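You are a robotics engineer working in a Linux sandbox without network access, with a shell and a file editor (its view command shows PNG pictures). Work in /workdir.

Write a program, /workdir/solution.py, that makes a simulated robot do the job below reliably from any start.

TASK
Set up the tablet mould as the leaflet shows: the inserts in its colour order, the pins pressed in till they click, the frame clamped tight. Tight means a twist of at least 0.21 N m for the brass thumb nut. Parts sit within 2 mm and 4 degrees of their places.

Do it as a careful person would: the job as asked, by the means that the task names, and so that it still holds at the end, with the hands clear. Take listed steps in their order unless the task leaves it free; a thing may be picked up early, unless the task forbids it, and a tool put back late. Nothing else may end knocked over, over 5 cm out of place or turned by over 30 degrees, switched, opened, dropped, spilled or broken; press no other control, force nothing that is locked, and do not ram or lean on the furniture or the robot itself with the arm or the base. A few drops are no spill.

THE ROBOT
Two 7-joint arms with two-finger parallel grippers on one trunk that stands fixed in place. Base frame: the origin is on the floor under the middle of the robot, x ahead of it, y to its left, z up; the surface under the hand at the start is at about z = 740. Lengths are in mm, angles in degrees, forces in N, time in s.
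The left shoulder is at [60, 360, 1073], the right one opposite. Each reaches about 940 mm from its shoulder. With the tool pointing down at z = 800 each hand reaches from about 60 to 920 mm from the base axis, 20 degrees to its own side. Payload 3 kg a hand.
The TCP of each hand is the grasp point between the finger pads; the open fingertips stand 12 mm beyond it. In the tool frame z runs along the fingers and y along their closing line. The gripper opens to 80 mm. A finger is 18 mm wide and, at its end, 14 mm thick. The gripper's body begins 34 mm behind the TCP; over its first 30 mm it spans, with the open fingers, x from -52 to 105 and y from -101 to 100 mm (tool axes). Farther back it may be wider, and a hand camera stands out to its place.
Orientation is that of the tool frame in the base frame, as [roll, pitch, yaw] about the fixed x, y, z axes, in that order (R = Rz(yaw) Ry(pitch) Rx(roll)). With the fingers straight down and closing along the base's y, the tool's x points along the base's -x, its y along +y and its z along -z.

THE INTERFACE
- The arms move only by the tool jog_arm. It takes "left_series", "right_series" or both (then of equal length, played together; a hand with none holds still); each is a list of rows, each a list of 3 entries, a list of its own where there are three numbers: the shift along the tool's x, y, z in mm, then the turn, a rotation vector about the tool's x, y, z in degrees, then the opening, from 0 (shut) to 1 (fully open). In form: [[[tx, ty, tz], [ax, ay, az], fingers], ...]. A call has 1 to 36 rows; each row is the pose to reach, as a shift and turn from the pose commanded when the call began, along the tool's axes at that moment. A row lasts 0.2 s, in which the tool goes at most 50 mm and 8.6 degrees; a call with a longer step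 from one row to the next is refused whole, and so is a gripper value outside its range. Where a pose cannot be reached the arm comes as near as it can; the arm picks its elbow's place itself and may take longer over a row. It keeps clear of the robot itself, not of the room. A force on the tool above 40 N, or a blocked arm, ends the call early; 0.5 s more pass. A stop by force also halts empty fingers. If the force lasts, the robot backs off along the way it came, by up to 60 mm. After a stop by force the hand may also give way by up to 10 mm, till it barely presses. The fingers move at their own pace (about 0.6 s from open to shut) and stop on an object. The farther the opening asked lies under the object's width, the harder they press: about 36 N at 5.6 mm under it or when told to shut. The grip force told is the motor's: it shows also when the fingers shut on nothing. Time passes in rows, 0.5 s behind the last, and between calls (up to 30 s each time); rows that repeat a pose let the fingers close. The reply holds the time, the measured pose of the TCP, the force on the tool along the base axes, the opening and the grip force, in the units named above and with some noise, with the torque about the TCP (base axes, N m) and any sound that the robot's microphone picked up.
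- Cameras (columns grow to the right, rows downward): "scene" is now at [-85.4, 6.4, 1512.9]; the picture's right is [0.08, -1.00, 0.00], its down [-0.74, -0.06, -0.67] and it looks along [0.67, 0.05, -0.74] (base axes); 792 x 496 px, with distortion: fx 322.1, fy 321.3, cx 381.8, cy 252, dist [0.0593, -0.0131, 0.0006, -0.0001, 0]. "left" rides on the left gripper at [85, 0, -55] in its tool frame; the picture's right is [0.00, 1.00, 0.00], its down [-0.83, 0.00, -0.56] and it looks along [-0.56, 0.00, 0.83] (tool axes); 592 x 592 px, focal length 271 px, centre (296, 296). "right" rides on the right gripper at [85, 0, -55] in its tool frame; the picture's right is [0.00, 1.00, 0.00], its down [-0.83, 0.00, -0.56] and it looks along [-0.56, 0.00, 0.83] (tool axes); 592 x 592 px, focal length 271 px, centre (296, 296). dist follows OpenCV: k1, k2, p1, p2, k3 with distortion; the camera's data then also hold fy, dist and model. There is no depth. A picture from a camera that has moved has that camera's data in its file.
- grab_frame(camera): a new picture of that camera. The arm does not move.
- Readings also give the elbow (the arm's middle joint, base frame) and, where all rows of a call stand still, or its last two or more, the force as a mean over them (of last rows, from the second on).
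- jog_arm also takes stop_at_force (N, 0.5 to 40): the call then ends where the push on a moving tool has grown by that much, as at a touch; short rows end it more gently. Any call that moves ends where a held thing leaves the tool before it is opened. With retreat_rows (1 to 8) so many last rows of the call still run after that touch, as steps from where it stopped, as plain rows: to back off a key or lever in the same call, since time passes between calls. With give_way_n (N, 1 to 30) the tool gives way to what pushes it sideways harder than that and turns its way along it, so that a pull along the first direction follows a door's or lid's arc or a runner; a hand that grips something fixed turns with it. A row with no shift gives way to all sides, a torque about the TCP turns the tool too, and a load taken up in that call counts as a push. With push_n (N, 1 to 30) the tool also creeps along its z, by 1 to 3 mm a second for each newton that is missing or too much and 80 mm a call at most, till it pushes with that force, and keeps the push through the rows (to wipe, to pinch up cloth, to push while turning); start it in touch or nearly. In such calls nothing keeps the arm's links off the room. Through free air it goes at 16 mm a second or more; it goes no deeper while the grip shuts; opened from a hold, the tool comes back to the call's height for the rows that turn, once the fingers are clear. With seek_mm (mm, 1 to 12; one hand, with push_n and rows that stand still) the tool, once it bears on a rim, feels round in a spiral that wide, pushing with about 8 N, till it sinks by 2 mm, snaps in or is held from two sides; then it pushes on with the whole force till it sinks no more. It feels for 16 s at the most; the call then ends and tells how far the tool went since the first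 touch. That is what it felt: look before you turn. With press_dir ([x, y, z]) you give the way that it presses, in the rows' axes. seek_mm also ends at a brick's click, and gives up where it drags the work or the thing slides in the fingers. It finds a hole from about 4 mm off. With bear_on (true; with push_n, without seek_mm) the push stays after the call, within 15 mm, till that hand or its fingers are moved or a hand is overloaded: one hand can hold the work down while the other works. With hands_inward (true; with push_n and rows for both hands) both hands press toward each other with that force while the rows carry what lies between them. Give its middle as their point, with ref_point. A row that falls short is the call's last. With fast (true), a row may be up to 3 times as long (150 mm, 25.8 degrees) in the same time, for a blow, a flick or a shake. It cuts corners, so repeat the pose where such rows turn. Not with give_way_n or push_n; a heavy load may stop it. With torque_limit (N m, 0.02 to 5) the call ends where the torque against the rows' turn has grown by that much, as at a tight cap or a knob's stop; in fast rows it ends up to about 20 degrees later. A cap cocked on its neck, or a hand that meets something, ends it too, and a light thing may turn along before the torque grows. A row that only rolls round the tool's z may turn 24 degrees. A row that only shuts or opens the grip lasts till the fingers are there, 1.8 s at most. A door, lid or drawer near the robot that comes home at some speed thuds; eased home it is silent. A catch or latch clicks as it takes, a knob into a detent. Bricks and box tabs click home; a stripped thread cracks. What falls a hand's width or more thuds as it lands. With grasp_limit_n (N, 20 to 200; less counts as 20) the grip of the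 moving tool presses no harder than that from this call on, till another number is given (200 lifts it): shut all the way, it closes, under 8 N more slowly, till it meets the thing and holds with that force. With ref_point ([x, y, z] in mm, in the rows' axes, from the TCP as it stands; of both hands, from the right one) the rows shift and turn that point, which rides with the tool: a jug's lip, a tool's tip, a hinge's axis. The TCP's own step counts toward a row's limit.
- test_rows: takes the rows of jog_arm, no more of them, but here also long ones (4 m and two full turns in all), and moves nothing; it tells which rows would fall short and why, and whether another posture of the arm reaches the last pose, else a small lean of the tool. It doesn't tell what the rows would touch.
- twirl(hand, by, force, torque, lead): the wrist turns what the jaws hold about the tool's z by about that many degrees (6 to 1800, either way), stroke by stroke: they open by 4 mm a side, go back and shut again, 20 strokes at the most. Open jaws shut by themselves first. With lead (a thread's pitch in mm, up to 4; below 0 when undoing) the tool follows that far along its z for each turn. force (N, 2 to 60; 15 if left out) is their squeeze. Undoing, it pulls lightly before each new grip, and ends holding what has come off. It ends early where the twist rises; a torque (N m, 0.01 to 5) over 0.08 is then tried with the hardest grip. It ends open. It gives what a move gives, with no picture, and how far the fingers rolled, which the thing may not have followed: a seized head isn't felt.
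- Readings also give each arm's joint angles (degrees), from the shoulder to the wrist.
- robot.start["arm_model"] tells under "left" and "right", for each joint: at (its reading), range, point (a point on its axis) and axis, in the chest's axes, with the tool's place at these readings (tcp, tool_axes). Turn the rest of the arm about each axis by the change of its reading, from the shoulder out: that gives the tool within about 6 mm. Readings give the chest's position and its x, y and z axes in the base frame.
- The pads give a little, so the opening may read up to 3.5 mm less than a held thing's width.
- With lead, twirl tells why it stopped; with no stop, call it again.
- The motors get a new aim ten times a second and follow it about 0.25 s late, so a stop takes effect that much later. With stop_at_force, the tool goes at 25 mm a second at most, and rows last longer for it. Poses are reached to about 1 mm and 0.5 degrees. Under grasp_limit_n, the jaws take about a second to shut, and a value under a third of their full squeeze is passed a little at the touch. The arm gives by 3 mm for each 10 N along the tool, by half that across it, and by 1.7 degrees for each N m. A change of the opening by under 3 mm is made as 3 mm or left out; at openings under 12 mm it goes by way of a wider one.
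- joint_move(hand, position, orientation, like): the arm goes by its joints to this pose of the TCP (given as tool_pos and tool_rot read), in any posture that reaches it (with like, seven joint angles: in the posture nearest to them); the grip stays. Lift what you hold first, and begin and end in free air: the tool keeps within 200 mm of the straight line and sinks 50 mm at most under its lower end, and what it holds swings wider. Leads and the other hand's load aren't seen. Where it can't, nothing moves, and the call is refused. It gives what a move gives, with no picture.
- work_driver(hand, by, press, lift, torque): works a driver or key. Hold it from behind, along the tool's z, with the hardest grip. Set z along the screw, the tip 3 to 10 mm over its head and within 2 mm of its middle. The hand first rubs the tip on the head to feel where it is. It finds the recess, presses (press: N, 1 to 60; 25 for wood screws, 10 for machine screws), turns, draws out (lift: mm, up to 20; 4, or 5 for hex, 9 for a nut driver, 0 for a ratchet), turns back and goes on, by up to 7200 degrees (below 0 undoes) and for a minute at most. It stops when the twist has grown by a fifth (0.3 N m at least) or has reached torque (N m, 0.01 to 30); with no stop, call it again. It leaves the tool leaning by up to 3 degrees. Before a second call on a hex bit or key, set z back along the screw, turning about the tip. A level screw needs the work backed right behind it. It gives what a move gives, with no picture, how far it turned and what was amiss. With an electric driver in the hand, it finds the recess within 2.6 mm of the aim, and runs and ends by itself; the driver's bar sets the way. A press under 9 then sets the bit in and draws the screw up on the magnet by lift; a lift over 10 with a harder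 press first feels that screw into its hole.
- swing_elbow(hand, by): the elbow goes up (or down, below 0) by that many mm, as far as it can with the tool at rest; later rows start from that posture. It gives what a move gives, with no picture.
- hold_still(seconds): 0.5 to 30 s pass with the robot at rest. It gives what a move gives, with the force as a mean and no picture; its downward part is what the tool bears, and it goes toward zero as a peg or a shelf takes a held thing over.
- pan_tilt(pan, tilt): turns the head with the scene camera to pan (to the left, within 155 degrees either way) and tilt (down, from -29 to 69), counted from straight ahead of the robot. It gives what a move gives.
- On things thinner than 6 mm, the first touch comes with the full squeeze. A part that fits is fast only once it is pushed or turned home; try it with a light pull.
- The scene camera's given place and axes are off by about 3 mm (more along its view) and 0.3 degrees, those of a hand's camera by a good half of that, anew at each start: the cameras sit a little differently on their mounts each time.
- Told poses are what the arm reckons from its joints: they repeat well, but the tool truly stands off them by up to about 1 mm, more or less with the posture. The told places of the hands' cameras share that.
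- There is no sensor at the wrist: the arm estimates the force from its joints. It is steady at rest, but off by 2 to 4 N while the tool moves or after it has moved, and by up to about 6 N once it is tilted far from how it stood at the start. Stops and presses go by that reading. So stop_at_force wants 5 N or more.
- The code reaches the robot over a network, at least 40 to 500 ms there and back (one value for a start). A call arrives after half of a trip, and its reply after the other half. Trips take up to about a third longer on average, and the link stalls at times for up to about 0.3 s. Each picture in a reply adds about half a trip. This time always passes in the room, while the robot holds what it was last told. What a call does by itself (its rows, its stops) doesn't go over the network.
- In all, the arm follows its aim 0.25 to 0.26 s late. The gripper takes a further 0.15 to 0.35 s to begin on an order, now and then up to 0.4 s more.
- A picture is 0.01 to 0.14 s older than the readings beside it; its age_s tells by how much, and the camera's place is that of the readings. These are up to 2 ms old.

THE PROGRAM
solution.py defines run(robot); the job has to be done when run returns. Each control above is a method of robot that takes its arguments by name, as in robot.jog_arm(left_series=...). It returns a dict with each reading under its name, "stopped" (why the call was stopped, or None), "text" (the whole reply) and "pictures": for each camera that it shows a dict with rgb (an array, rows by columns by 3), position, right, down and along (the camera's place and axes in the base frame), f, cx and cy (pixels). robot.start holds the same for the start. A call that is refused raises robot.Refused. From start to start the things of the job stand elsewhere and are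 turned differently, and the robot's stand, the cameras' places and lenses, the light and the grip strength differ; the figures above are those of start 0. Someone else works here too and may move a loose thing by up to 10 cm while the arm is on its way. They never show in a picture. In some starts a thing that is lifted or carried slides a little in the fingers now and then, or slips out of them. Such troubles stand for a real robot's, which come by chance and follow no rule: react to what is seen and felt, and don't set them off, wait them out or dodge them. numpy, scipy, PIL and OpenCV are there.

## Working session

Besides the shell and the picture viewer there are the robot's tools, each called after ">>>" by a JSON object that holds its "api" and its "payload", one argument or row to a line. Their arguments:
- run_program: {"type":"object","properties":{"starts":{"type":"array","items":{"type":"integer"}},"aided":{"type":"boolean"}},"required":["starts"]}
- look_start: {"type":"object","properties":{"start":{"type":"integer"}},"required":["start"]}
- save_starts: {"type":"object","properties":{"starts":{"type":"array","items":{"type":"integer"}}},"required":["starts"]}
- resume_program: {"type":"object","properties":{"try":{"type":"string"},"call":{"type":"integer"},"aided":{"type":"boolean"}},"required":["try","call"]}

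Start 0 reads:
time_s: 0.0
left_tool_pos: [553.2, 297.5, 1036.4]
left_tool_rot: [-180.0, 0.0, -180.0]
left_contact_force: [0.0, 0.0, 0.0]
left_ft_torque: [0.0, 0.0, 0.0]
left_gripper_width: 80.0
left_finger_force: 0.1
left_joint angles: [3.9, -6.4, 3.3, 131.3, 0.4, 55.0, 6.9]
left_elbow: [105.9, 351.9, 1396.0]
right_tool_pos: [602.3, -136.0, 995.1]
right_tool_rot: [-180.0, 0.0, 179.9]
right_contact_force: [0.0, 0.0, 0.0]
right_ft_torque: [0.0, 0.0, 0.0]
right_gripper_width: 80.0
right_finger_force: 0.1
right_joint angles: [18.7, 11.2, 3.9, 115.7, -1.0, 53.0, 23.2]
right_elbow: [193.0, -309.0, 1367.2]
chest position: [-0.1, 0.1, 1073.0]
chest axes: [[1.0, -0.0002, 0.0], [0.0002, 1.0, 0.0], [0.0, 0.0, 1.0]]
head pan, tilt: [4.6, 48.0]
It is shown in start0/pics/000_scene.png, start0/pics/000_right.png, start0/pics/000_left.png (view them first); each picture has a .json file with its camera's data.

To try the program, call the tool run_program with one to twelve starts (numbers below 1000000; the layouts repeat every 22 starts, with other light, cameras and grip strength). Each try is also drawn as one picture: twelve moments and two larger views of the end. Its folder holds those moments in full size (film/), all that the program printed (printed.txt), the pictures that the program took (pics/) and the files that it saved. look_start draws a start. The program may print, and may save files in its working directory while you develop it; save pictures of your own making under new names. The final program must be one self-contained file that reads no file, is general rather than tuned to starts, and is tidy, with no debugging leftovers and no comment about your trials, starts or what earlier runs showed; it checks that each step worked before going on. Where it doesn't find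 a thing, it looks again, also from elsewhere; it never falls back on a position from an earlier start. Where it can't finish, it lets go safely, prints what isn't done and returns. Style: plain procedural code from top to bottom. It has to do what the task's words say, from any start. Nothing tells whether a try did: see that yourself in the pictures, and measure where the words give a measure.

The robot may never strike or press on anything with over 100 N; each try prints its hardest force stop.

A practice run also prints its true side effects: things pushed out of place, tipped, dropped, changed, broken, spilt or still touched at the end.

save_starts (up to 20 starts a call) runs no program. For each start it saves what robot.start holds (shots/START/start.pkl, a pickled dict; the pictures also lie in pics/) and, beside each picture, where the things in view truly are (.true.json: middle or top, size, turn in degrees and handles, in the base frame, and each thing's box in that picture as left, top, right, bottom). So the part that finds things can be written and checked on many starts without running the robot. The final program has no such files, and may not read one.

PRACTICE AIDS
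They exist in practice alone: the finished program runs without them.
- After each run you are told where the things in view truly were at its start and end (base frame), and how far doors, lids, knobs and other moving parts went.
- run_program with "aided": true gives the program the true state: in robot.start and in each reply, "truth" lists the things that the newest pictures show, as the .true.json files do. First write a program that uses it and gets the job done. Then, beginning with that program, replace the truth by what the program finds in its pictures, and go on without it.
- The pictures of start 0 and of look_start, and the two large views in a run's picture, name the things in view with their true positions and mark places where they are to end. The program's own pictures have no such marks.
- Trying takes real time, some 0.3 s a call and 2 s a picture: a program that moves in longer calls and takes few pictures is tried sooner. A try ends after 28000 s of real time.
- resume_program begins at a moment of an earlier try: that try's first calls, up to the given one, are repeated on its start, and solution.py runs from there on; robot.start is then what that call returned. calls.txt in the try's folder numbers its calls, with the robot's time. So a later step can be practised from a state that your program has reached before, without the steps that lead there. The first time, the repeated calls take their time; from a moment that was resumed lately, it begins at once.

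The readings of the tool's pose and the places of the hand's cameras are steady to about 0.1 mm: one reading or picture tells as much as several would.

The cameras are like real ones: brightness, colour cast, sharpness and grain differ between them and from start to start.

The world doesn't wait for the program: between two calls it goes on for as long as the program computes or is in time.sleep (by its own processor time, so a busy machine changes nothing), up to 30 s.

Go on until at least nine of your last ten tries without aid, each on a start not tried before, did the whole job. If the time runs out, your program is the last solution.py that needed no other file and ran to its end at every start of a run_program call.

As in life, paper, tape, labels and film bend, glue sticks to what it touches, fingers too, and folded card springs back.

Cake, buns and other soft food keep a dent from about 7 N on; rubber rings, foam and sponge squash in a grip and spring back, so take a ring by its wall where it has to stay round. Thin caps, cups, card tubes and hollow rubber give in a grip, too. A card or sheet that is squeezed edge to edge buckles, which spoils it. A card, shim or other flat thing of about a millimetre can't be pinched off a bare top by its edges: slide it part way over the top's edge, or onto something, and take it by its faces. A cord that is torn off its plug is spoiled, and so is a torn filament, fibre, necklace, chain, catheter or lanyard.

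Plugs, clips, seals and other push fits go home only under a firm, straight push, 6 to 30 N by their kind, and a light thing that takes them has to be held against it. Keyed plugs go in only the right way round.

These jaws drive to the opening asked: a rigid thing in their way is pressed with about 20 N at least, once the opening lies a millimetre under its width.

```bash
cd /workdir; ls -laR . | head -50; cat start0/pics/*.json
```

```text
.:
total 16
drwxr-xr-x  4 agent agent 4096 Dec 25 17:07 .
drwxr-xr-x 22 root  root  4096 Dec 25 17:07 ..
drwxr-xr-x  2 agent agent 4096 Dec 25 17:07 pics
drwxr-xr-x  3 agent agent 4096 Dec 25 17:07 start0

./pics:
total 8
drwxr-xr-x 2 agent agent 4096 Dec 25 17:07 .
drwxr-xr-x 4 agent agent 4096 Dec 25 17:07 ..

./start0:
total 12
drwxr-xr-x 3 agent agent 4096 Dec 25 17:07 .
drwxr-xr-x 4 agent agent 4096 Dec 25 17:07 ..
drwxr-xr-x 2 agent agent 4096 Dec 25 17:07 pics

./start0/pics:
total 1556
drwxr-xr-x 2 agent agent   4096 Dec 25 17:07 .
drwxr-xr-x 3 agent agent   4096 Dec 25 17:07 ..
-rw-r--r-- 1 agent agent    190 Jan  1  1970 000_left.json
-rw-r--r-- 1 agent agent 513486 Jan  1  1970 000_left.png
-rw-r--r-- 1 agent agent    195 Jan  1  1970 000_right.json
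-rw-r--r-- 1 agent agent 526084 Jan  1  1970 000_right.png
-rw-r--r-- 1 agent agent    271 Jan  1  1970 000_scene.json
-rw-r--r-- 1 agent agent 526587 Jan  1  1970 000_scene.png
{"position": [467.9, 295.8, 1091.7], "right": [0.0009, 1.0, 0.001], "down": [0.827, -0.0014, 0.5622], "along": [0.5622, 0.0003, -0.827], "f": 271.2, "cx": 296.0, "cy": 296.0, "age_s": 0.037}{"position": [517.8, -135.7, 1051.1], "right": [0.0015, 1.0, 0.0008], "down": [0.8273, -0.0017, 0.5618], "along": [0.5618, -0.0001, -0.8273], "f": 271.2, "cx": 296.0, "cy": 296.0, "age_s": 0.041}{"position": [-85.4, 6.4, 1512.9], "right": [0.08, -0.9968, 0.0], "down": [-0.7402, -0.0594, -0.6698], "along": [0.6676, 0.0536, -0.7426], "f": 322.1, "cx": 381.8, "cy": 252.0, "fy": 321.3, "dist": [0.0593, -0.0131, 0.0006, -0.0001, 0], "model": "radial", "age_s": 0.036}
```

View /workdir/start0/pics/000_scene.png

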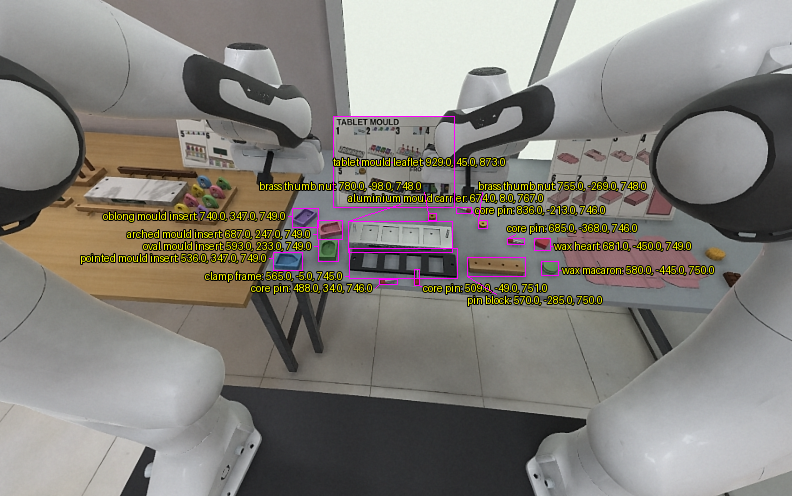

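View /workdir/start0/pics/000_right.png

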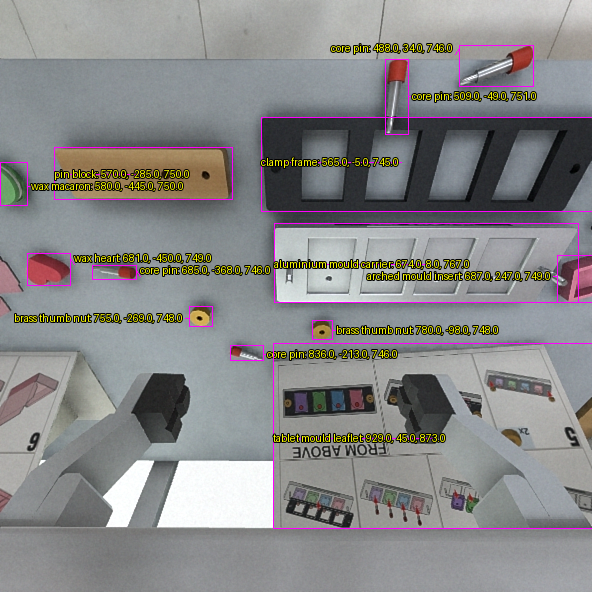

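View /workdir/start0/pics/000_left.png

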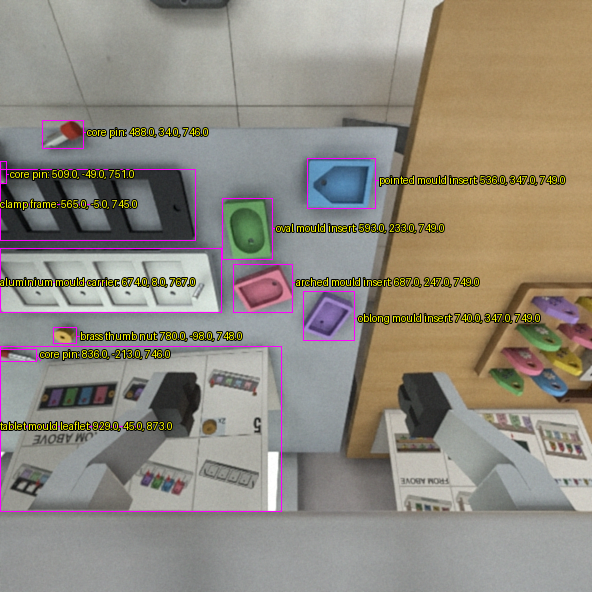

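>>> {"api": "save_starts", "payload": {
  "starts": [0,1,2,3,4,5,6,7,8,9,10,11,12,13,14,15,16,17,18,19]
}}

```text
shots/0: start.pkl, pics/000_scene.true.json, pics/000_right.true.json, pics/000_left.true.json
shots/1: start.pkl, pics/000_scene.true.json, pics/000_right.true.json, pics/000_left.true.json
shots/2: start.pkl, pics/000_scene.true.json, pics/000_right.true.json, pics/000_left.true.json
shots/3: start.pkl, pics/000_scene.true.json, pics/000_right.true.json, pics/000_left.true.json
shots/4: start.pkl, pics/000_scene.true.json, pics/000_right.true.json, pics/000_left.true.json
shots/5: start.pkl, pics/000_scene.true.json, pics/000_right.true.json, pics/000_left.true.json
shots/6: start.pkl, pics/000_scene.true.json, pics/000_right.true.json, pics/000_left.true.json
shots/7: start.pkl, pics/000_scene.true.json, pics/000_right.true.json, pics/000_left.true.json
shots/8: start.pkl, pics/000_scene.true.json, pics/000_right.true.json, pics/000_left.true.json
shots/9: start.pkl, pics/000_scene.true.json, pics/000_right.true.json, pics/000_left.true.json
shots/10: start.pkl, pics/000_scene.true.json, pics/000_right.true.json, pics/000_left.true.json
shots/11: start.pkl, pics/000_scene.true.json, pics/000_right.true.json, pics/000_left.true.json
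shots/12: start.pkl, pics/000_scene.true.json, pics/000_right.true.json, pics/000_left.true.json
shots/13: start.pkl, pics/000_scene.true.json, pics/000_right.true.json, pics/000_left.true.json
shots/14: start.pkl, pics/000_scene.true.json, pics/000_right.true.json, pics/000_left.true.json
shots/15: start.pkl, pics/000_scene.true.json, pics/000_right.true.json, pics/000_left.true.json
shots/16: start.pkl, pics/000_scene.true.json, pics/000_right.true.json, pics/000_left.true.json
shots/17: start.pkl, pics/000_scene.true.json, pics/000_right.true.json, pics/000_left.true.json
shots/18: start.pkl, pics/000_scene.true.json, pics/000_right.true.json, pics/000_left.true.json
shots/19: start.pkl, pics/000_scene.true.json, pics/000_right.true.json, pics/000_left.true.json
```

```bash
cd /workdir; nproc; free -g; python3 -c "import sys,numpy,scipy,cv2,PIL;print(sys.version,numpy.__version__,scipy.__version__,cv2.__version__,PIL.__version__)"; pip list 2>/dev/null | head -50
```

```text
2
               total        used        free      shared  buff/cache   available
Mem:               3           0           3           0           0           3
Swap:              0           0           0
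3.13.15 (main, Aug  5 2026, 12:25:43) [GCC 15.3.0] 2.3.5 1.16.1 4.12.0 12.3.0
```

>>> {"api": "save_starts", "payload": {
  "starts": [20,21,22,23,24,25]
}}

```text
shots/20: start.pkl, pics/000_scene.true.json, pics/000_right.true.json, pics/000_left.true.json
shots/21: start.pkl, pics/000_scene.true.json, pics/000_right.true.json, pics/000_left.true.json
shots/22: start.pkl, pics/000_scene.true.json, pics/000_right.true.json, pics/000_left.true.json
shots/23: start.pkl, pics/000_scene.true.json, pics/000_right.true.json, pics/000_left.true.json
shots/24: start.pkl, pics/000_scene.true.json, pics/000_right.true.json, pics/000_left.true.json
shots/25: start.pkl, pics/000_scene.true.json, pics/000_right.true.json, pics/000_left.true.json
```

```bash
cd /workdir; ls shots/0 shots/0/pics; cat shots/0/pics/000_scene.true.json; python3 -c "
import pickle
s=pickle.load(open('shots/0/start.pkl','rb'))
for k,v in s.items():
    if k=='pictures':
        for c,p in v.items(): print(c,{a:(b if a!='rgb' else b.shape) for a,b in p.items()})
    else: print(k,repr(v))
"
```

```text
shots/0:
pics
start.pkl

shots/0/pics:
000_left.json
000_left.png
000_left.true.json
000_right.json
000_right.png
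000_right.true.json
000_scene.json
000_scene.png
000_scene.true.json
{"time_s": 0.0, "things": [{"name": "aluminium mould carrier", "centre": [674.0, 8.0, 767.0], "size": [336.0, 100.0, 55.0], "yaw": -90.0, "tilt": 0, "foot_top_z": [740.0, 795.0], "box": [348, 221, 452, 252]}, {"name": "arched mould insert", "centre": [687.0, 247.0, 749.0], "size": [52.0, 74.0, 18.0], "yaw": 22.0, "tilt": 0, "foot_top_z": [740.0, 758.0], "box": [317, 220, 342, 239]}, {"name": "pointed mould insert", "centre": [536.0, 347.0, 749.0], "size": [52.0, 74.0, 18.0], "yaw": 179.0, "tilt": 0, "foot_top_z": [740.0, 758.0], "box": [273, 252, 302, 270]}, {"name": "oval mould insert", "centre": [593.0, 233.0, 749.0], "size": [52.0, 74.0, 18.0], "yaw": -86.0, "tilt": 0, "foot_top_z": [740.0, 758.0], "box": [318, 239, 338, 261]}, {"name": "oblong mould insert", "centre": [740.0, 347.0, 749.0], "size": [52.0, 74.0, 18.0], "yaw": -116.0, "tilt": 0, "foot_top_z": [740.0, 758.0], "box": [292, 208, 318, 227]}, {"name": "clamp frame", "centre": [565.0, -5.0, 745.0], "size": [326.0, 86.0, 10.0], "yaw": -90.0, "tilt": 0, "foot_top_z": [740.0, 750.0], "box": [349, 248, 457, 278]}, {"name": "core pin", "centre": [488.0, 34.0, 746.0], "size": [15.0, 15.0, 52.0], "yaw": 17.0, "tilt": 84, "foot_top_z": [734.0, 759.0], "box": [379, 279, 397, 284]}, {"name": "core pin", "centre": [836.0, -213.0, 746.0], "size": [15.0, 15.0, 52.0], "yaw": 60.0, "tilt": 84, "foot_top_z": [736.0, 756.0], "box": [456, 207, 471, 213]}, {"name": "core pin", "centre": [685.0, -368.0, 746.0], "size": [15.0, 15.0, 52.0], "yaw": -90.0, "tilt": 84, "foot_top_z": [736.0, 756.0], "box": [507, 238, 524, 244]}, {"name": "core pin", "centre": [509.0, -49.0, 751.0], "size": [15.0, 15.0, 52.0], "yaw": -161.0, "tilt": 98, "foot_top_z": [739.0, 763.0],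 "box": [414, 269, 419, 285]}, {"name": "brass thumb nut", "centre": [755.0, -269.0, 748.0], "size": [28.0, 27.0, 16.0], "yaw": 48.0, "tilt": 0, "foot_top_z": [740.0, 756.0], "box": [478, 220, 487, 228]}, {"name": "brass thumb nut", "centre": [780.0, -98.0, 748.0], "size": [28.0, 27.0, 16.0], "yaw": 117.0, "tilt": 0, "foot_top_z": [740.0, 756.0], "box": [428, 213, 436, 220]}, {"name": "pin block", "centre": [570.0, -285.0, 750.0], "size": [160.0, 45.0, 20.0], "yaw": -90.0, "tilt": 0, "foot_top_z": [740.0, 760.0], "box": [467, 257, 525, 276]}, {"name": "wax macaron", "centre": [580.0, -445.0, 750.0], "size": [42.0, 41.0, 20.0], "yaw": -90.0, "tilt": 0, "foot_top_z": [740.0, 760.0], "box": [541, 261, 558, 275]}, {"name": "tablet mould leaflet", "centre": [929.0, 45.0, 873.0], "size": [420.0, 193.0, 265.0], "yaw": -84.0, "tilt": 0, "foot_top_z": [740.0, 1005.0], "box": [333, 116, 454, 207]}, {"name": "wax heart", "centre": [681.0, -450.0, 749.0], "size": [43.0, 36.0, 18.0], "yaw": -78.0, "tilt": 0, "foot_top_z": [740.0, 758.0], "box": [534, 238, 550, 250]}]}stopped None
text 'time_s: 0.0\nleft_tool_pos: [553.2, 297.5, 1036.4]\nleft_tool_rot: [-180.0, 0.0, -180.0]\nleft_contact_force: [0.0, 0.0, 0.0]\nleft_ft_torque: [0.0, 0.0, 0.0]\nleft_gripper_width: 80.0\nleft_finger_force: 0.1\nleft_joint angles: [3.9, -6.4, 3.3, 131.3, 0.4, 55.0, 6.9]\nleft_elbow: [105.9, 351.9, 1396.0]\nright_tool_pos: [602.3, -136.0, 995.1]\nright_tool_rot: [-180.0, 0.0, 179.9]\nright_contact_force: [0.0, 0.0, 0.0]\nright_ft_torque: [0.0, 0.0, 0.0]\nright_gripper_width: 80.0\nright_finger_force: 0.1\nright_joint angles: [18.7, 11.2, 3.9, 115.7, -1.0, 53.0, 23.2]\nright_elbow: [193.0, -309.0, 1367.2]\nchest position: [-0.1, 0.1, 1073.0]\nchest axes: [[1.0, -0.0002, 0.0], [0.0002, 1.0, 0.0], [0.0, 0.0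, 1.0]]\nhead pan, tilt: [4.6, 48.0]'
time_s 0.0
left_tool_pos [553.2, 297.5, 1036.4]
left_tool_rot [-180.0, 0.0, -180.0]
left_contact_force [0.0, 0.0, 0.0]
left_ft_torque [0.0, 0.0, 0.0]
left_gripper_width 80.0
left_finger_force 0.1
left_joint angles [3.9, -6.4, 3.3, 131.3, 0.4, 55.0, 6.9]
left_elbow [105.9, 351.9, 1396.0]
right_tool_pos [602.3, -136.0, 995.1]
right_tool_rot [-180.0, 0.0, 179.9]
right_contact_force [0.0, 0.0, 0.0]
right_ft_torque [0.0, 0.0, 0.0]
right_gripper_width 80.0
right_finger_force 0.1
right_joint angles [18.7, 11.2, 3.9, 115.7, -1.0, 53.0, 23.2]
right_elbow [193.0, -309.0, 1367.2]
chest position [-0.1, 0.1, 1073.0]
chest axes [[1.0, -0.0002, 0.0], [0.0002, 1.0, 0.0], [0.0, 0.0, 1.0]]
head pan, tilt [4.6, 48.0]
scene {'position': array([ -85.4,    6.4, 1512.9]), 'right': array([ 0.08  , -0.9968,  0.    ]), 'down': array([-0.7402, -0.0594, -0.6698]), 'along': array([ 0.6676,  0.0536, -0.7426]), 'f': 322.1, 'cx': 381.8, 'cy': 252.0, 'fy': 321.3, 'dist': array([ 0.0593, -0.0131,  0.0006, -0.0001,  0.    ]), 'model': 'radial', 'age_s': 0.036, 'rgb': (496, 792, 3)}
right {'position': array([ 517.8, -135.7, 1051.1]), 'right': array([1.5e-03, 1.0e+00, 8.0e-04]), 'down': array([ 0.8273, -0.0017,  0.5618]), 'along': array([ 5.618e-01, -1.000e-04, -8.273e-01]), 'f': 271.2, 'cx': 296.0, 'cy': 296.0, 'age_s': 0.041, 'rgb': (592, 592, 3)}
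left {'position': array([ 467.9,  295.8, 1091.7]), 'right': array([9.e-04, 1.e+00, 1.e-03]), 'down': array([ 0.827 , -0.0014,  0.5622]), 'along': array([ 5.622e-01,  3.000e-04, -8.270e-01]), 'f': 271.2, 'cx': 296.0, 'cy': 296.0, 'age_s': 0.037, 'rgb': (592, 592, 3)}
arm_model {'left': {'at': [3.88, -6.36, 3.27, 131.34, 0.45, 54.98, 6.86], 'range': [[-164.0, 164.0], [-99.0, 99.0], [-164.0, 164.0], [6.0, 174.0], [-164.0, 164.0], [-33.0, 179.0], [-209.0, 119.0]], 'point': [[60.0, 360.0, 0.0], [60.0, 360.0, 0.0], [25.0, 362.4, 314.1], [106.4, 352.1, 323.2], [465.6, 308.2, 170.6], [465.6, 308.2, 170.6], [553.0, 297.6, 63.6]], 'axis': [[0.0, 0.0, -1.0], [0.0676, 0.9977, 0.0], [0.1106, -0.0075, -0.9938], [0.1242, 0.9922, 0.0063], [-0.8134, 0.0981, 0.5734], [0.1197, 0.9928, -0.0001], [-0.0005, 0.0002, 1.0]], 'slides': [False, False, False, False, False, False, False], 'tcp': [553.1, 297.6, -36.4], 'tool_axes': [[-1.0, 0.0002, -0.0005], [0.0002, 1.0, -0.0002], [0.0005, -0.0002, -1.0]]}, 'right': {'at': [18.73, 11.22, 3.87, 115.75, -0.96, 53.05, 23.16], 'range': [[-164.0, 164.0], [-99.0, 99.0], [-164.0, 164.0], [6.0, 174.0], [-164.0, 164.0], [-33.0, 179.0], [-209.0, 119.0]], 'point': [[60.0, -360.0, 0.0], [60.0, -360.0, 0.0], [118.2, -340.3, 310.0], [192.9, -309.0, 293.9], [521.3, -170.4, 129.1], [521.3, -170.4, 129.1], [602.3, -135.9, 22.1]], 'axis': [[0.0, 0.0, 1.0], [-0.3212, 0.947, 0.0], [0.1843, 0.0625, 0.9809], [-0.3832, 0.9236, 0.0131], [0.7352, 0.3136, -0.601], [-0.3925, 0.9198, -0.0002], [0.0003, -0.0001, -1.0]], 'slides': [False, False, False, False, False, False, False], 'tcp': [602.3, -135.9, -77.9], 'tool_axes': [[-1.0, 0.0009, -0.0003], [0.0009, 1.0, -0.0001], [0.0003, -0.0001, -1.0]]}}
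```

```bash
cd /workdir; python3 -c "
import json,pickle
for s in range(26):
    st=pickle.load(open(f'shots/{s}/start.pkl','rb'))
    th={}
    seen=[]
    for c in ['scene','left','right']:
        for t in json.load(open(f'shots/{s}/pics/000_{c}.true.json'))['things']:
            k=(t['name'],tuple(t['centre']))
            th[k]=t
    print('---',s,st['left_tool_pos'],st['right_tool_pos'],st['head pan, tilt'],st['chest position'])
    for k,t in sorted(th.items()):
        print('  ',t['name'][:22].ljust(22),t['centre'],t['size'],t['yaw'],t['tilt'],{a:b for a,b in t.items() if a not in ('name','centre','size','yaw','tilt','box','foot_top_z')} or '')
" > all.txt; head -230 all.txt
```

```text
--- 0 [553.2, 297.5, 1036.4] [602.3, -136.0, 995.1] [4.6, 48.0] [-0.1, 0.1, 1073.0]
   aluminium mould carrie [674.0, 8.0, 767.0] [336.0, 100.0, 55.0] -90.0 0 
   arched mould insert    [687.0, 247.0, 749.0] [52.0, 74.0, 18.0] 22.0 0 
   brass thumb nut        [755.0, -269.0, 748.0] [28.0, 27.0, 16.0] 48.0 0 
   brass thumb nut        [780.0, -98.0, 748.0] [28.0, 27.0, 16.0] 117.0 0 
   clamp frame            [565.0, -5.0, 745.0] [326.0, 86.0, 10.0] -90.0 0 
   core pin               [488.0, 34.0, 746.0] [15.0, 15.0, 52.0] 17.0 84 
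   core pin               [509.0, -49.0, 751.0] [15.0, 15.0, 52.0] -161.0 98 
   core pin               [685.0, -368.0, 746.0] [15.0, 15.0, 52.0] -90.0 84 
   core pin               [836.0, -213.0, 746.0] [15.0, 15.0, 52.0] 60.0 84 
   oblong mould insert    [740.0, 347.0, 749.0] [52.0, 74.0, 18.0] -116.0 0 
   oval mould insert      [593.0, 233.0, 749.0] [52.0, 74.0, 18.0] -86.0 0 
   pin block              [570.0, -285.0, 750.0] [160.0, 45.0, 20.0] -90.0 0 
   pointed mould insert   [536.0, 347.0, 749.0] [52.0, 74.0, 18.0] 179.0 0 
   tablet mould leaflet   [929.0, 45.0, 873.0] [420.0, 193.0, 265.0] -84.0 0 
   wax heart              [681.0, -450.0, 749.0] [43.0, 36.0, 18.0] -78.0 0 
   wax macaron            [580.0, -445.0, 750.0] [42.0, 41.0, 20.0] -90.0 0 
--- 1 [506.7, 181.5, 1086.6] [513.9, -252.9, 1002.9] [10.0, 49.4] [-0.0, -0.2, 1073.1]
   aluminium mould carrie [589.0, 56.0, 767.0] [336.0, 100.0, 55.0] -91.0 0 
   arched mould insert    [499.0, 313.0, 749.0] [52.0, 74.0, 18.0] 178.0 0 
   brass thumb nut        [560.0, -201.0, 748.0] [28.0, 27.0, 16.0] 19.0 0 
   brass thumb nut        [693.0, -266.0, 748.0] [28.0, 27.0, 16.0] -74.0 0 
   clamp frame            [462.0, 54.0, 745.0] [326.0, 86.0, 10.0] -91.0 0 
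   core pin               [473.0, -142.0, 746.0] [15.0, 15.0, 52.0] -90.0 84 
   core pin               [572.0, -276.0, 746.0] [15.0, 15.0, 52.0] -126.0 84 
   core pin               [677.0, -98.0, 746.0] [15.0, 15.0, 52.0] 92.0 84 
   core pin               [695.0, -171.0, 746.0] [15.0, 15.0, 52.0] -91.0 84 
   oblong mould insert    [693.0, 334.0, 749.0] [52.0, 74.0, 18.0] -178.0 0 
   oval mould insert      [577.0, 357.0, 749.0] [52.0, 74.0, 18.0] 165.0 0 
   pin block              [470.0, -235.0, 750.0] [160.0, 45.0, 20.0] -90.0 0 Traceback (most recent call last):
  File "<string>", line 13, in <module>
    print('  ',t['name'][:22].ljust(22),t['centre'],t['size'],t['yaw'],t['tilt'],{a:b for a,b in t.items() if a not in ('name','centre','size','yaw','tilt','box','foot_top_z')} or '')
                                                    ~^^^^^^^^
KeyError: 'size'
```

```bash
cd /workdir; python3 -c "
import json,pickle
for s in range(26):
    st=pickle.load(open(f'shots/{s}/start.pkl','rb'))
    th={}
    seen=[]
    for c in ['scene','left','right']:
        for t in json.load(open(f'shots/{s}/pics/000_{c}.true.json'))['things']:
            k=(t['name'],tuple(t.get('centre',[0])))
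            th[k]=t
    print('---',s,st['left_tool_pos'],st['right_tool_pos'],st['head pan, tilt'])
    for k,t in sorted(th.items()):
        if 'size' not in t: print('  ??',t); continue
        print('  ',t['name'][:14].ljust(14),*[int(x) for x in t['centre']],'|',int(t['yaw']),t['tilt'],{a:b for a,b in t.items() if a not in ('name','centre','size','yaw','tilt','box','foot_top_z')} or '')
" > all.txt; grep '??' all.txt | head -5; grep -- '---' all.txt; for k in alumin clamp 'pin block' tablet; do grep "$k" all.txt | cut -c18- | tr '\n' ';'; echo; echo; done; cut -c4-17 all.txt | grep -v '\[' | sort | uniq -c
```

```text
  ?? {'name': 'pink gift box inner wall', 'centre': [550.0, -474.0, 741.0], 'handles': [[550.0, -463.0, 741.0]], 'moves': 'turns', 'axis': [1.0, 0.0, 0.0], 'pivot': [550.0, -494.0, 741.0], 'now': 0.0, 'shut_open': [90.0, 0.0], 'box': [67, 163, 146, 283]}
  ?? {'name': 'pink gift box right front ear', 'centre': [654.0, -518.0, 741.0], 'handles': [[658.0, -500.0, 741.0]], 'moves': 'turns', 'axis': [1.0, 0.0, 0.0], 'pivot': [653.0, -543.0, 741.0], 'now': -0.0, 'shut_open': [90.0, 0.0], 'box': [163, 240, 201, 261]}
  ?? {'name': 'pink gift box inner wall', 'centre': [650.0, -474.0, 741.0], 'handles': [[650.0, -463.0, 741.0]], 'moves': 'turns', 'axis': [1.0, 0.0, 0.0], 'pivot': [650.0, -493.0, 741.0], 'now': 0.0, 'shut_open': [90.0, 0.0], 'box': [79, 275, 144, 356]}
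  ?? {'name': 'pink gift box inner wall', 'centre': [650.0, -424.0, 741.0], 'handles': [[650.0, -413.0, 741.0]], 'moves': 'turns', 'axis': [1.0, 0.0, 0.0], 'pivot': [650.0, -443.0, 741.0], 'now': 0.0, 'shut_open': [90.0, 0.0], 'box': [71, 173, 144, 282]}
  ?? {'name': 'pink gift box inner wall', 'centre': [600.0, -474.0, 741.0], 'handles': [[600.0, -463.0, 741.0]], 'moves': 'turns', 'axis': [1.0, 0.0, 0.0], 'pivot': [600.0, -494.0, 741.0], 'now': 0.0, 'shut_open': [90.0, 0.0], 'box': [139, 142, 200, 263]}
--- 0 [553.2, 297.5, 1036.4] [602.3, -136.0, 995.1] [4.6, 48.0]
--- 1 [506.7, 181.5, 1086.6] [513.9, -252.9, 1002.9] [10.0, 49.4]
--- 2 [644.6, 247.3, 1071.8] [561.6, -343.6, 1068.5] [2.5, 44.1]
--- 3 [642.8, 180.7, 1078.2] [486.3, -210.7, 991.1] [6.4, 47.4]
--- 4 [525.4, 300.1, 999.5] [490.8, -197.4, 1046.6] [3.4, 45.6]
--- 5 [532.0, 258.8, 1088.2] [600.6, -185.0, 1029.1] [7.7, 46.8]
--- 6 [519.1, 177.4, 982.2] [582.4, -320.6, 1029.5] [9.9, 50.5]
--- 7 [527.1, 298.2, 1040.0] [592.1, -188.8, 1060.2] [10.5, 43.9]
--- 8 [547.5, 392.6, 1062.1] [545.8, -118.7, 1055.9] [5.0, 47.2]
--- 9 [628.2, 308.3, 985.1] [465.7, -274.9, 1081.6] [-0.7, 43.0]
--- 10 [632.3, 190.9, 1035.3] [483.1, -242.5, 989.8] [4.3, 49.2]
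--- 11 [451.3, 269.5, 1007.9] [603.4, -212.8, 1070.1] [13.5, 46.2]
--- 12 [584.3, 345.5, 1031.5] [487.5, -204.0, 1063.2] [5.7, 48.8]
--- 13 [485.7, 314.7, 1062.0] [499.0, -129.4, 1059.4] [7.2, 42.8]
--- 14 [578.6, 263.5, 1048.5] [580.7, -139.6, 1086.0] [3.9, 47.6]
--- 15 [543.1, 214.4, 1080.2] [505.9, -200.1, 1020.0] [13.3, 46.7]
--- 16 [499.8, 239.2, 1005.0] [557.8, -228.9, 1056.3] [7.2, 49.1]
--- 17 [461.1, 249.0, 1029.6] [495.8, -195.5, 1051.3] [8.7, 48.3]
--- 18 [517.2, 203.2, 1039.7] [562.0, -207.3, 1034.4] [10.5, 46.6]
--- 19 [454.4, 279.1, 1041.2] [560.7, -251.4, 988.7] [6.5, 48.1]
--- 20 [449.5, 300.2, 989.5] [617.5, -243.7, 1057.6] [2.9, 44.9]
--- 21 [564.9, 353.3, 1015.8] [531.0, -110.5, 993.5] [21.2, 45.7]
--- 22 [521.3, 328.9, 1089.1] [581.7, -221.1, 1007.6] [3.0, 47.9]
--- 23 [621.8, 304.2, 989.4] [644.9, -223.2, 1029.5] [6.6, 50.0]
--- 24 [556.6, 176.5, 1078.8] [613.6, -283.6, 1047.8] [1.7, 43.2]
--- 25 [533.9, 226.7, 1078.5] [541.2, -228.1, 1002.7] [6.4, 47.2]
 674 8 767 | -90 0 ; 589 56 767 | -91 0 ; 789 35 767 | -92 0 ; 686 37 767 | -88 0 ; 730 71 767 | -87 0 ; 690 95 767 | -90 0 ; 633 36 767 | -89 0 ; 805 145 767 | 100 0 ; 712 156 767 | -90 0 ; 799 48 767 | -96 0 ; 647 37 767 | -83 0 ; 700 136 767 | -91 0 ; 625 139 767 | -90 0 ; 809 148 767 | -90 0 ; 692 136 767 | -90 0 ; 788 33 767 | 93 0 ; 640 45 767 | -90 0 ; 640 45 767 | -90 0 ; 778 19 767 | -89 0 ; 640 95 767 | -90 0 ; 736 137 767 | -93 0 ; 735 146 767 | -90 0 ; 674 8 767 | -90 0 ; 589 56 767 | -91 0 ; 789 35 767 | -92 0 ; 686 36 767 | -88 0 ;

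 565 -5 745 | -90 0 ; 462 54 745 | -91 0 ; 665 45 745 | -90 0 ; 550 48 745 | -92 0 ; 605 45 745 | -90 0 ; 565 95 745 | -90 0 ; 501 67 745 | -94 0 ; 665 95 745 | -90 0 ; 553 129 745 | -87 0 ; 665 45 745 | -90 0 ; 515 45 745 | -90 0 ; 554 173 745 | 79 0 ; 499 164 745 | -89 0 ; 689 141 745 | -90 0 ; 494 83 745 | -90 0 ; 639 78 745 | -91 0 ; 515 49 745 | -88 0 ; 522 80 745 | -92 0 ; 632 55 745 | -94 0 ; 526 100 745 | -91 0 ; 610 98 745 | -90 0 ; 615 145 745 | -90 0 ; 565 -5 745 | -90 0 ; 462 54 745 | -91 0 ; 665 45 745 | -90 0 ; 550 48 745 | -92 0 ;

 570 -285 750 | -90 0 ; 470 -235 750 | -90 0 ; 670 -235 750 | -90 0 ; 570 -235 750 | -90 0 ; 620 -235 750 | -90 0 ; 570 -185 750 | -90 0 ; 520 -235 750 | -90 0 ; 670 -185 750 | -90 0 ; 570 -135 750 | -90 0 ; 670 -235 750 | -90 0 ; 520 -235 750 | -90 0 ; 570 -135 750 | -90 0 ; 520 -135 750 | -90 0 ; 670 -135 750 | -90 0 ; 520 -185 750 | -90 0 ; 620 -185 750 | -90 0 ; 520 -235 750 | -90 0 ; 520 -235 750 | -90 0 ; 620 -235 750 | -90 0 ; 520 -185 750 | -90 0 ; 620 -185 750 | -90 0 ; 620 -135 750 | -90 0 ; 570 -285 750 | -90 0 ; 470 -235 750 | -90 0 ; 670 -235 750 | -90 0 ; 570 -235 750 | -90 0 ;

 929 45 873 | -84 0 ; 896 60 873 | -73 0 ; 867 209 873 | -90 0 ; 887 175 873 | -87 0 ; 829 68 873 | -90 0 ;

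     18 ? {'name': 'pi
     26 aluminium moul
     26 arched mould i
     52 brass thumb nu
     26 clamp frame   
    104 core pin      
     26 oblong mould i
     26 oval mould ins
     26 pin block     
     26 pointed mould 
      5 tablet mould l
     24 wax heart     
     26 wax macaron   
```

```bash
cd /workdir; python3 -c "
from PIL import Image, ImageDraw
import pickle
for g in range(2):
  W=Image.new('RGB',(1980,1500))
  for i in range(12):
    s=g*12+i
    st=pickle.load(open(f'shots/{s}/start.pkl','rb'))
    im=Image.fromarray(st['pictures']['scene']['rgb']).crop((180,80,620,330)).resize((660,375),Image.LANCZOS)
    ImageDraw.Draw(im).text((5,5),str(s),fill='red')
    W.paste(im,((i%3)*660,(i//3)*375))
  W.save(f'm{g}.png')
"
```

```text
(no output)
```

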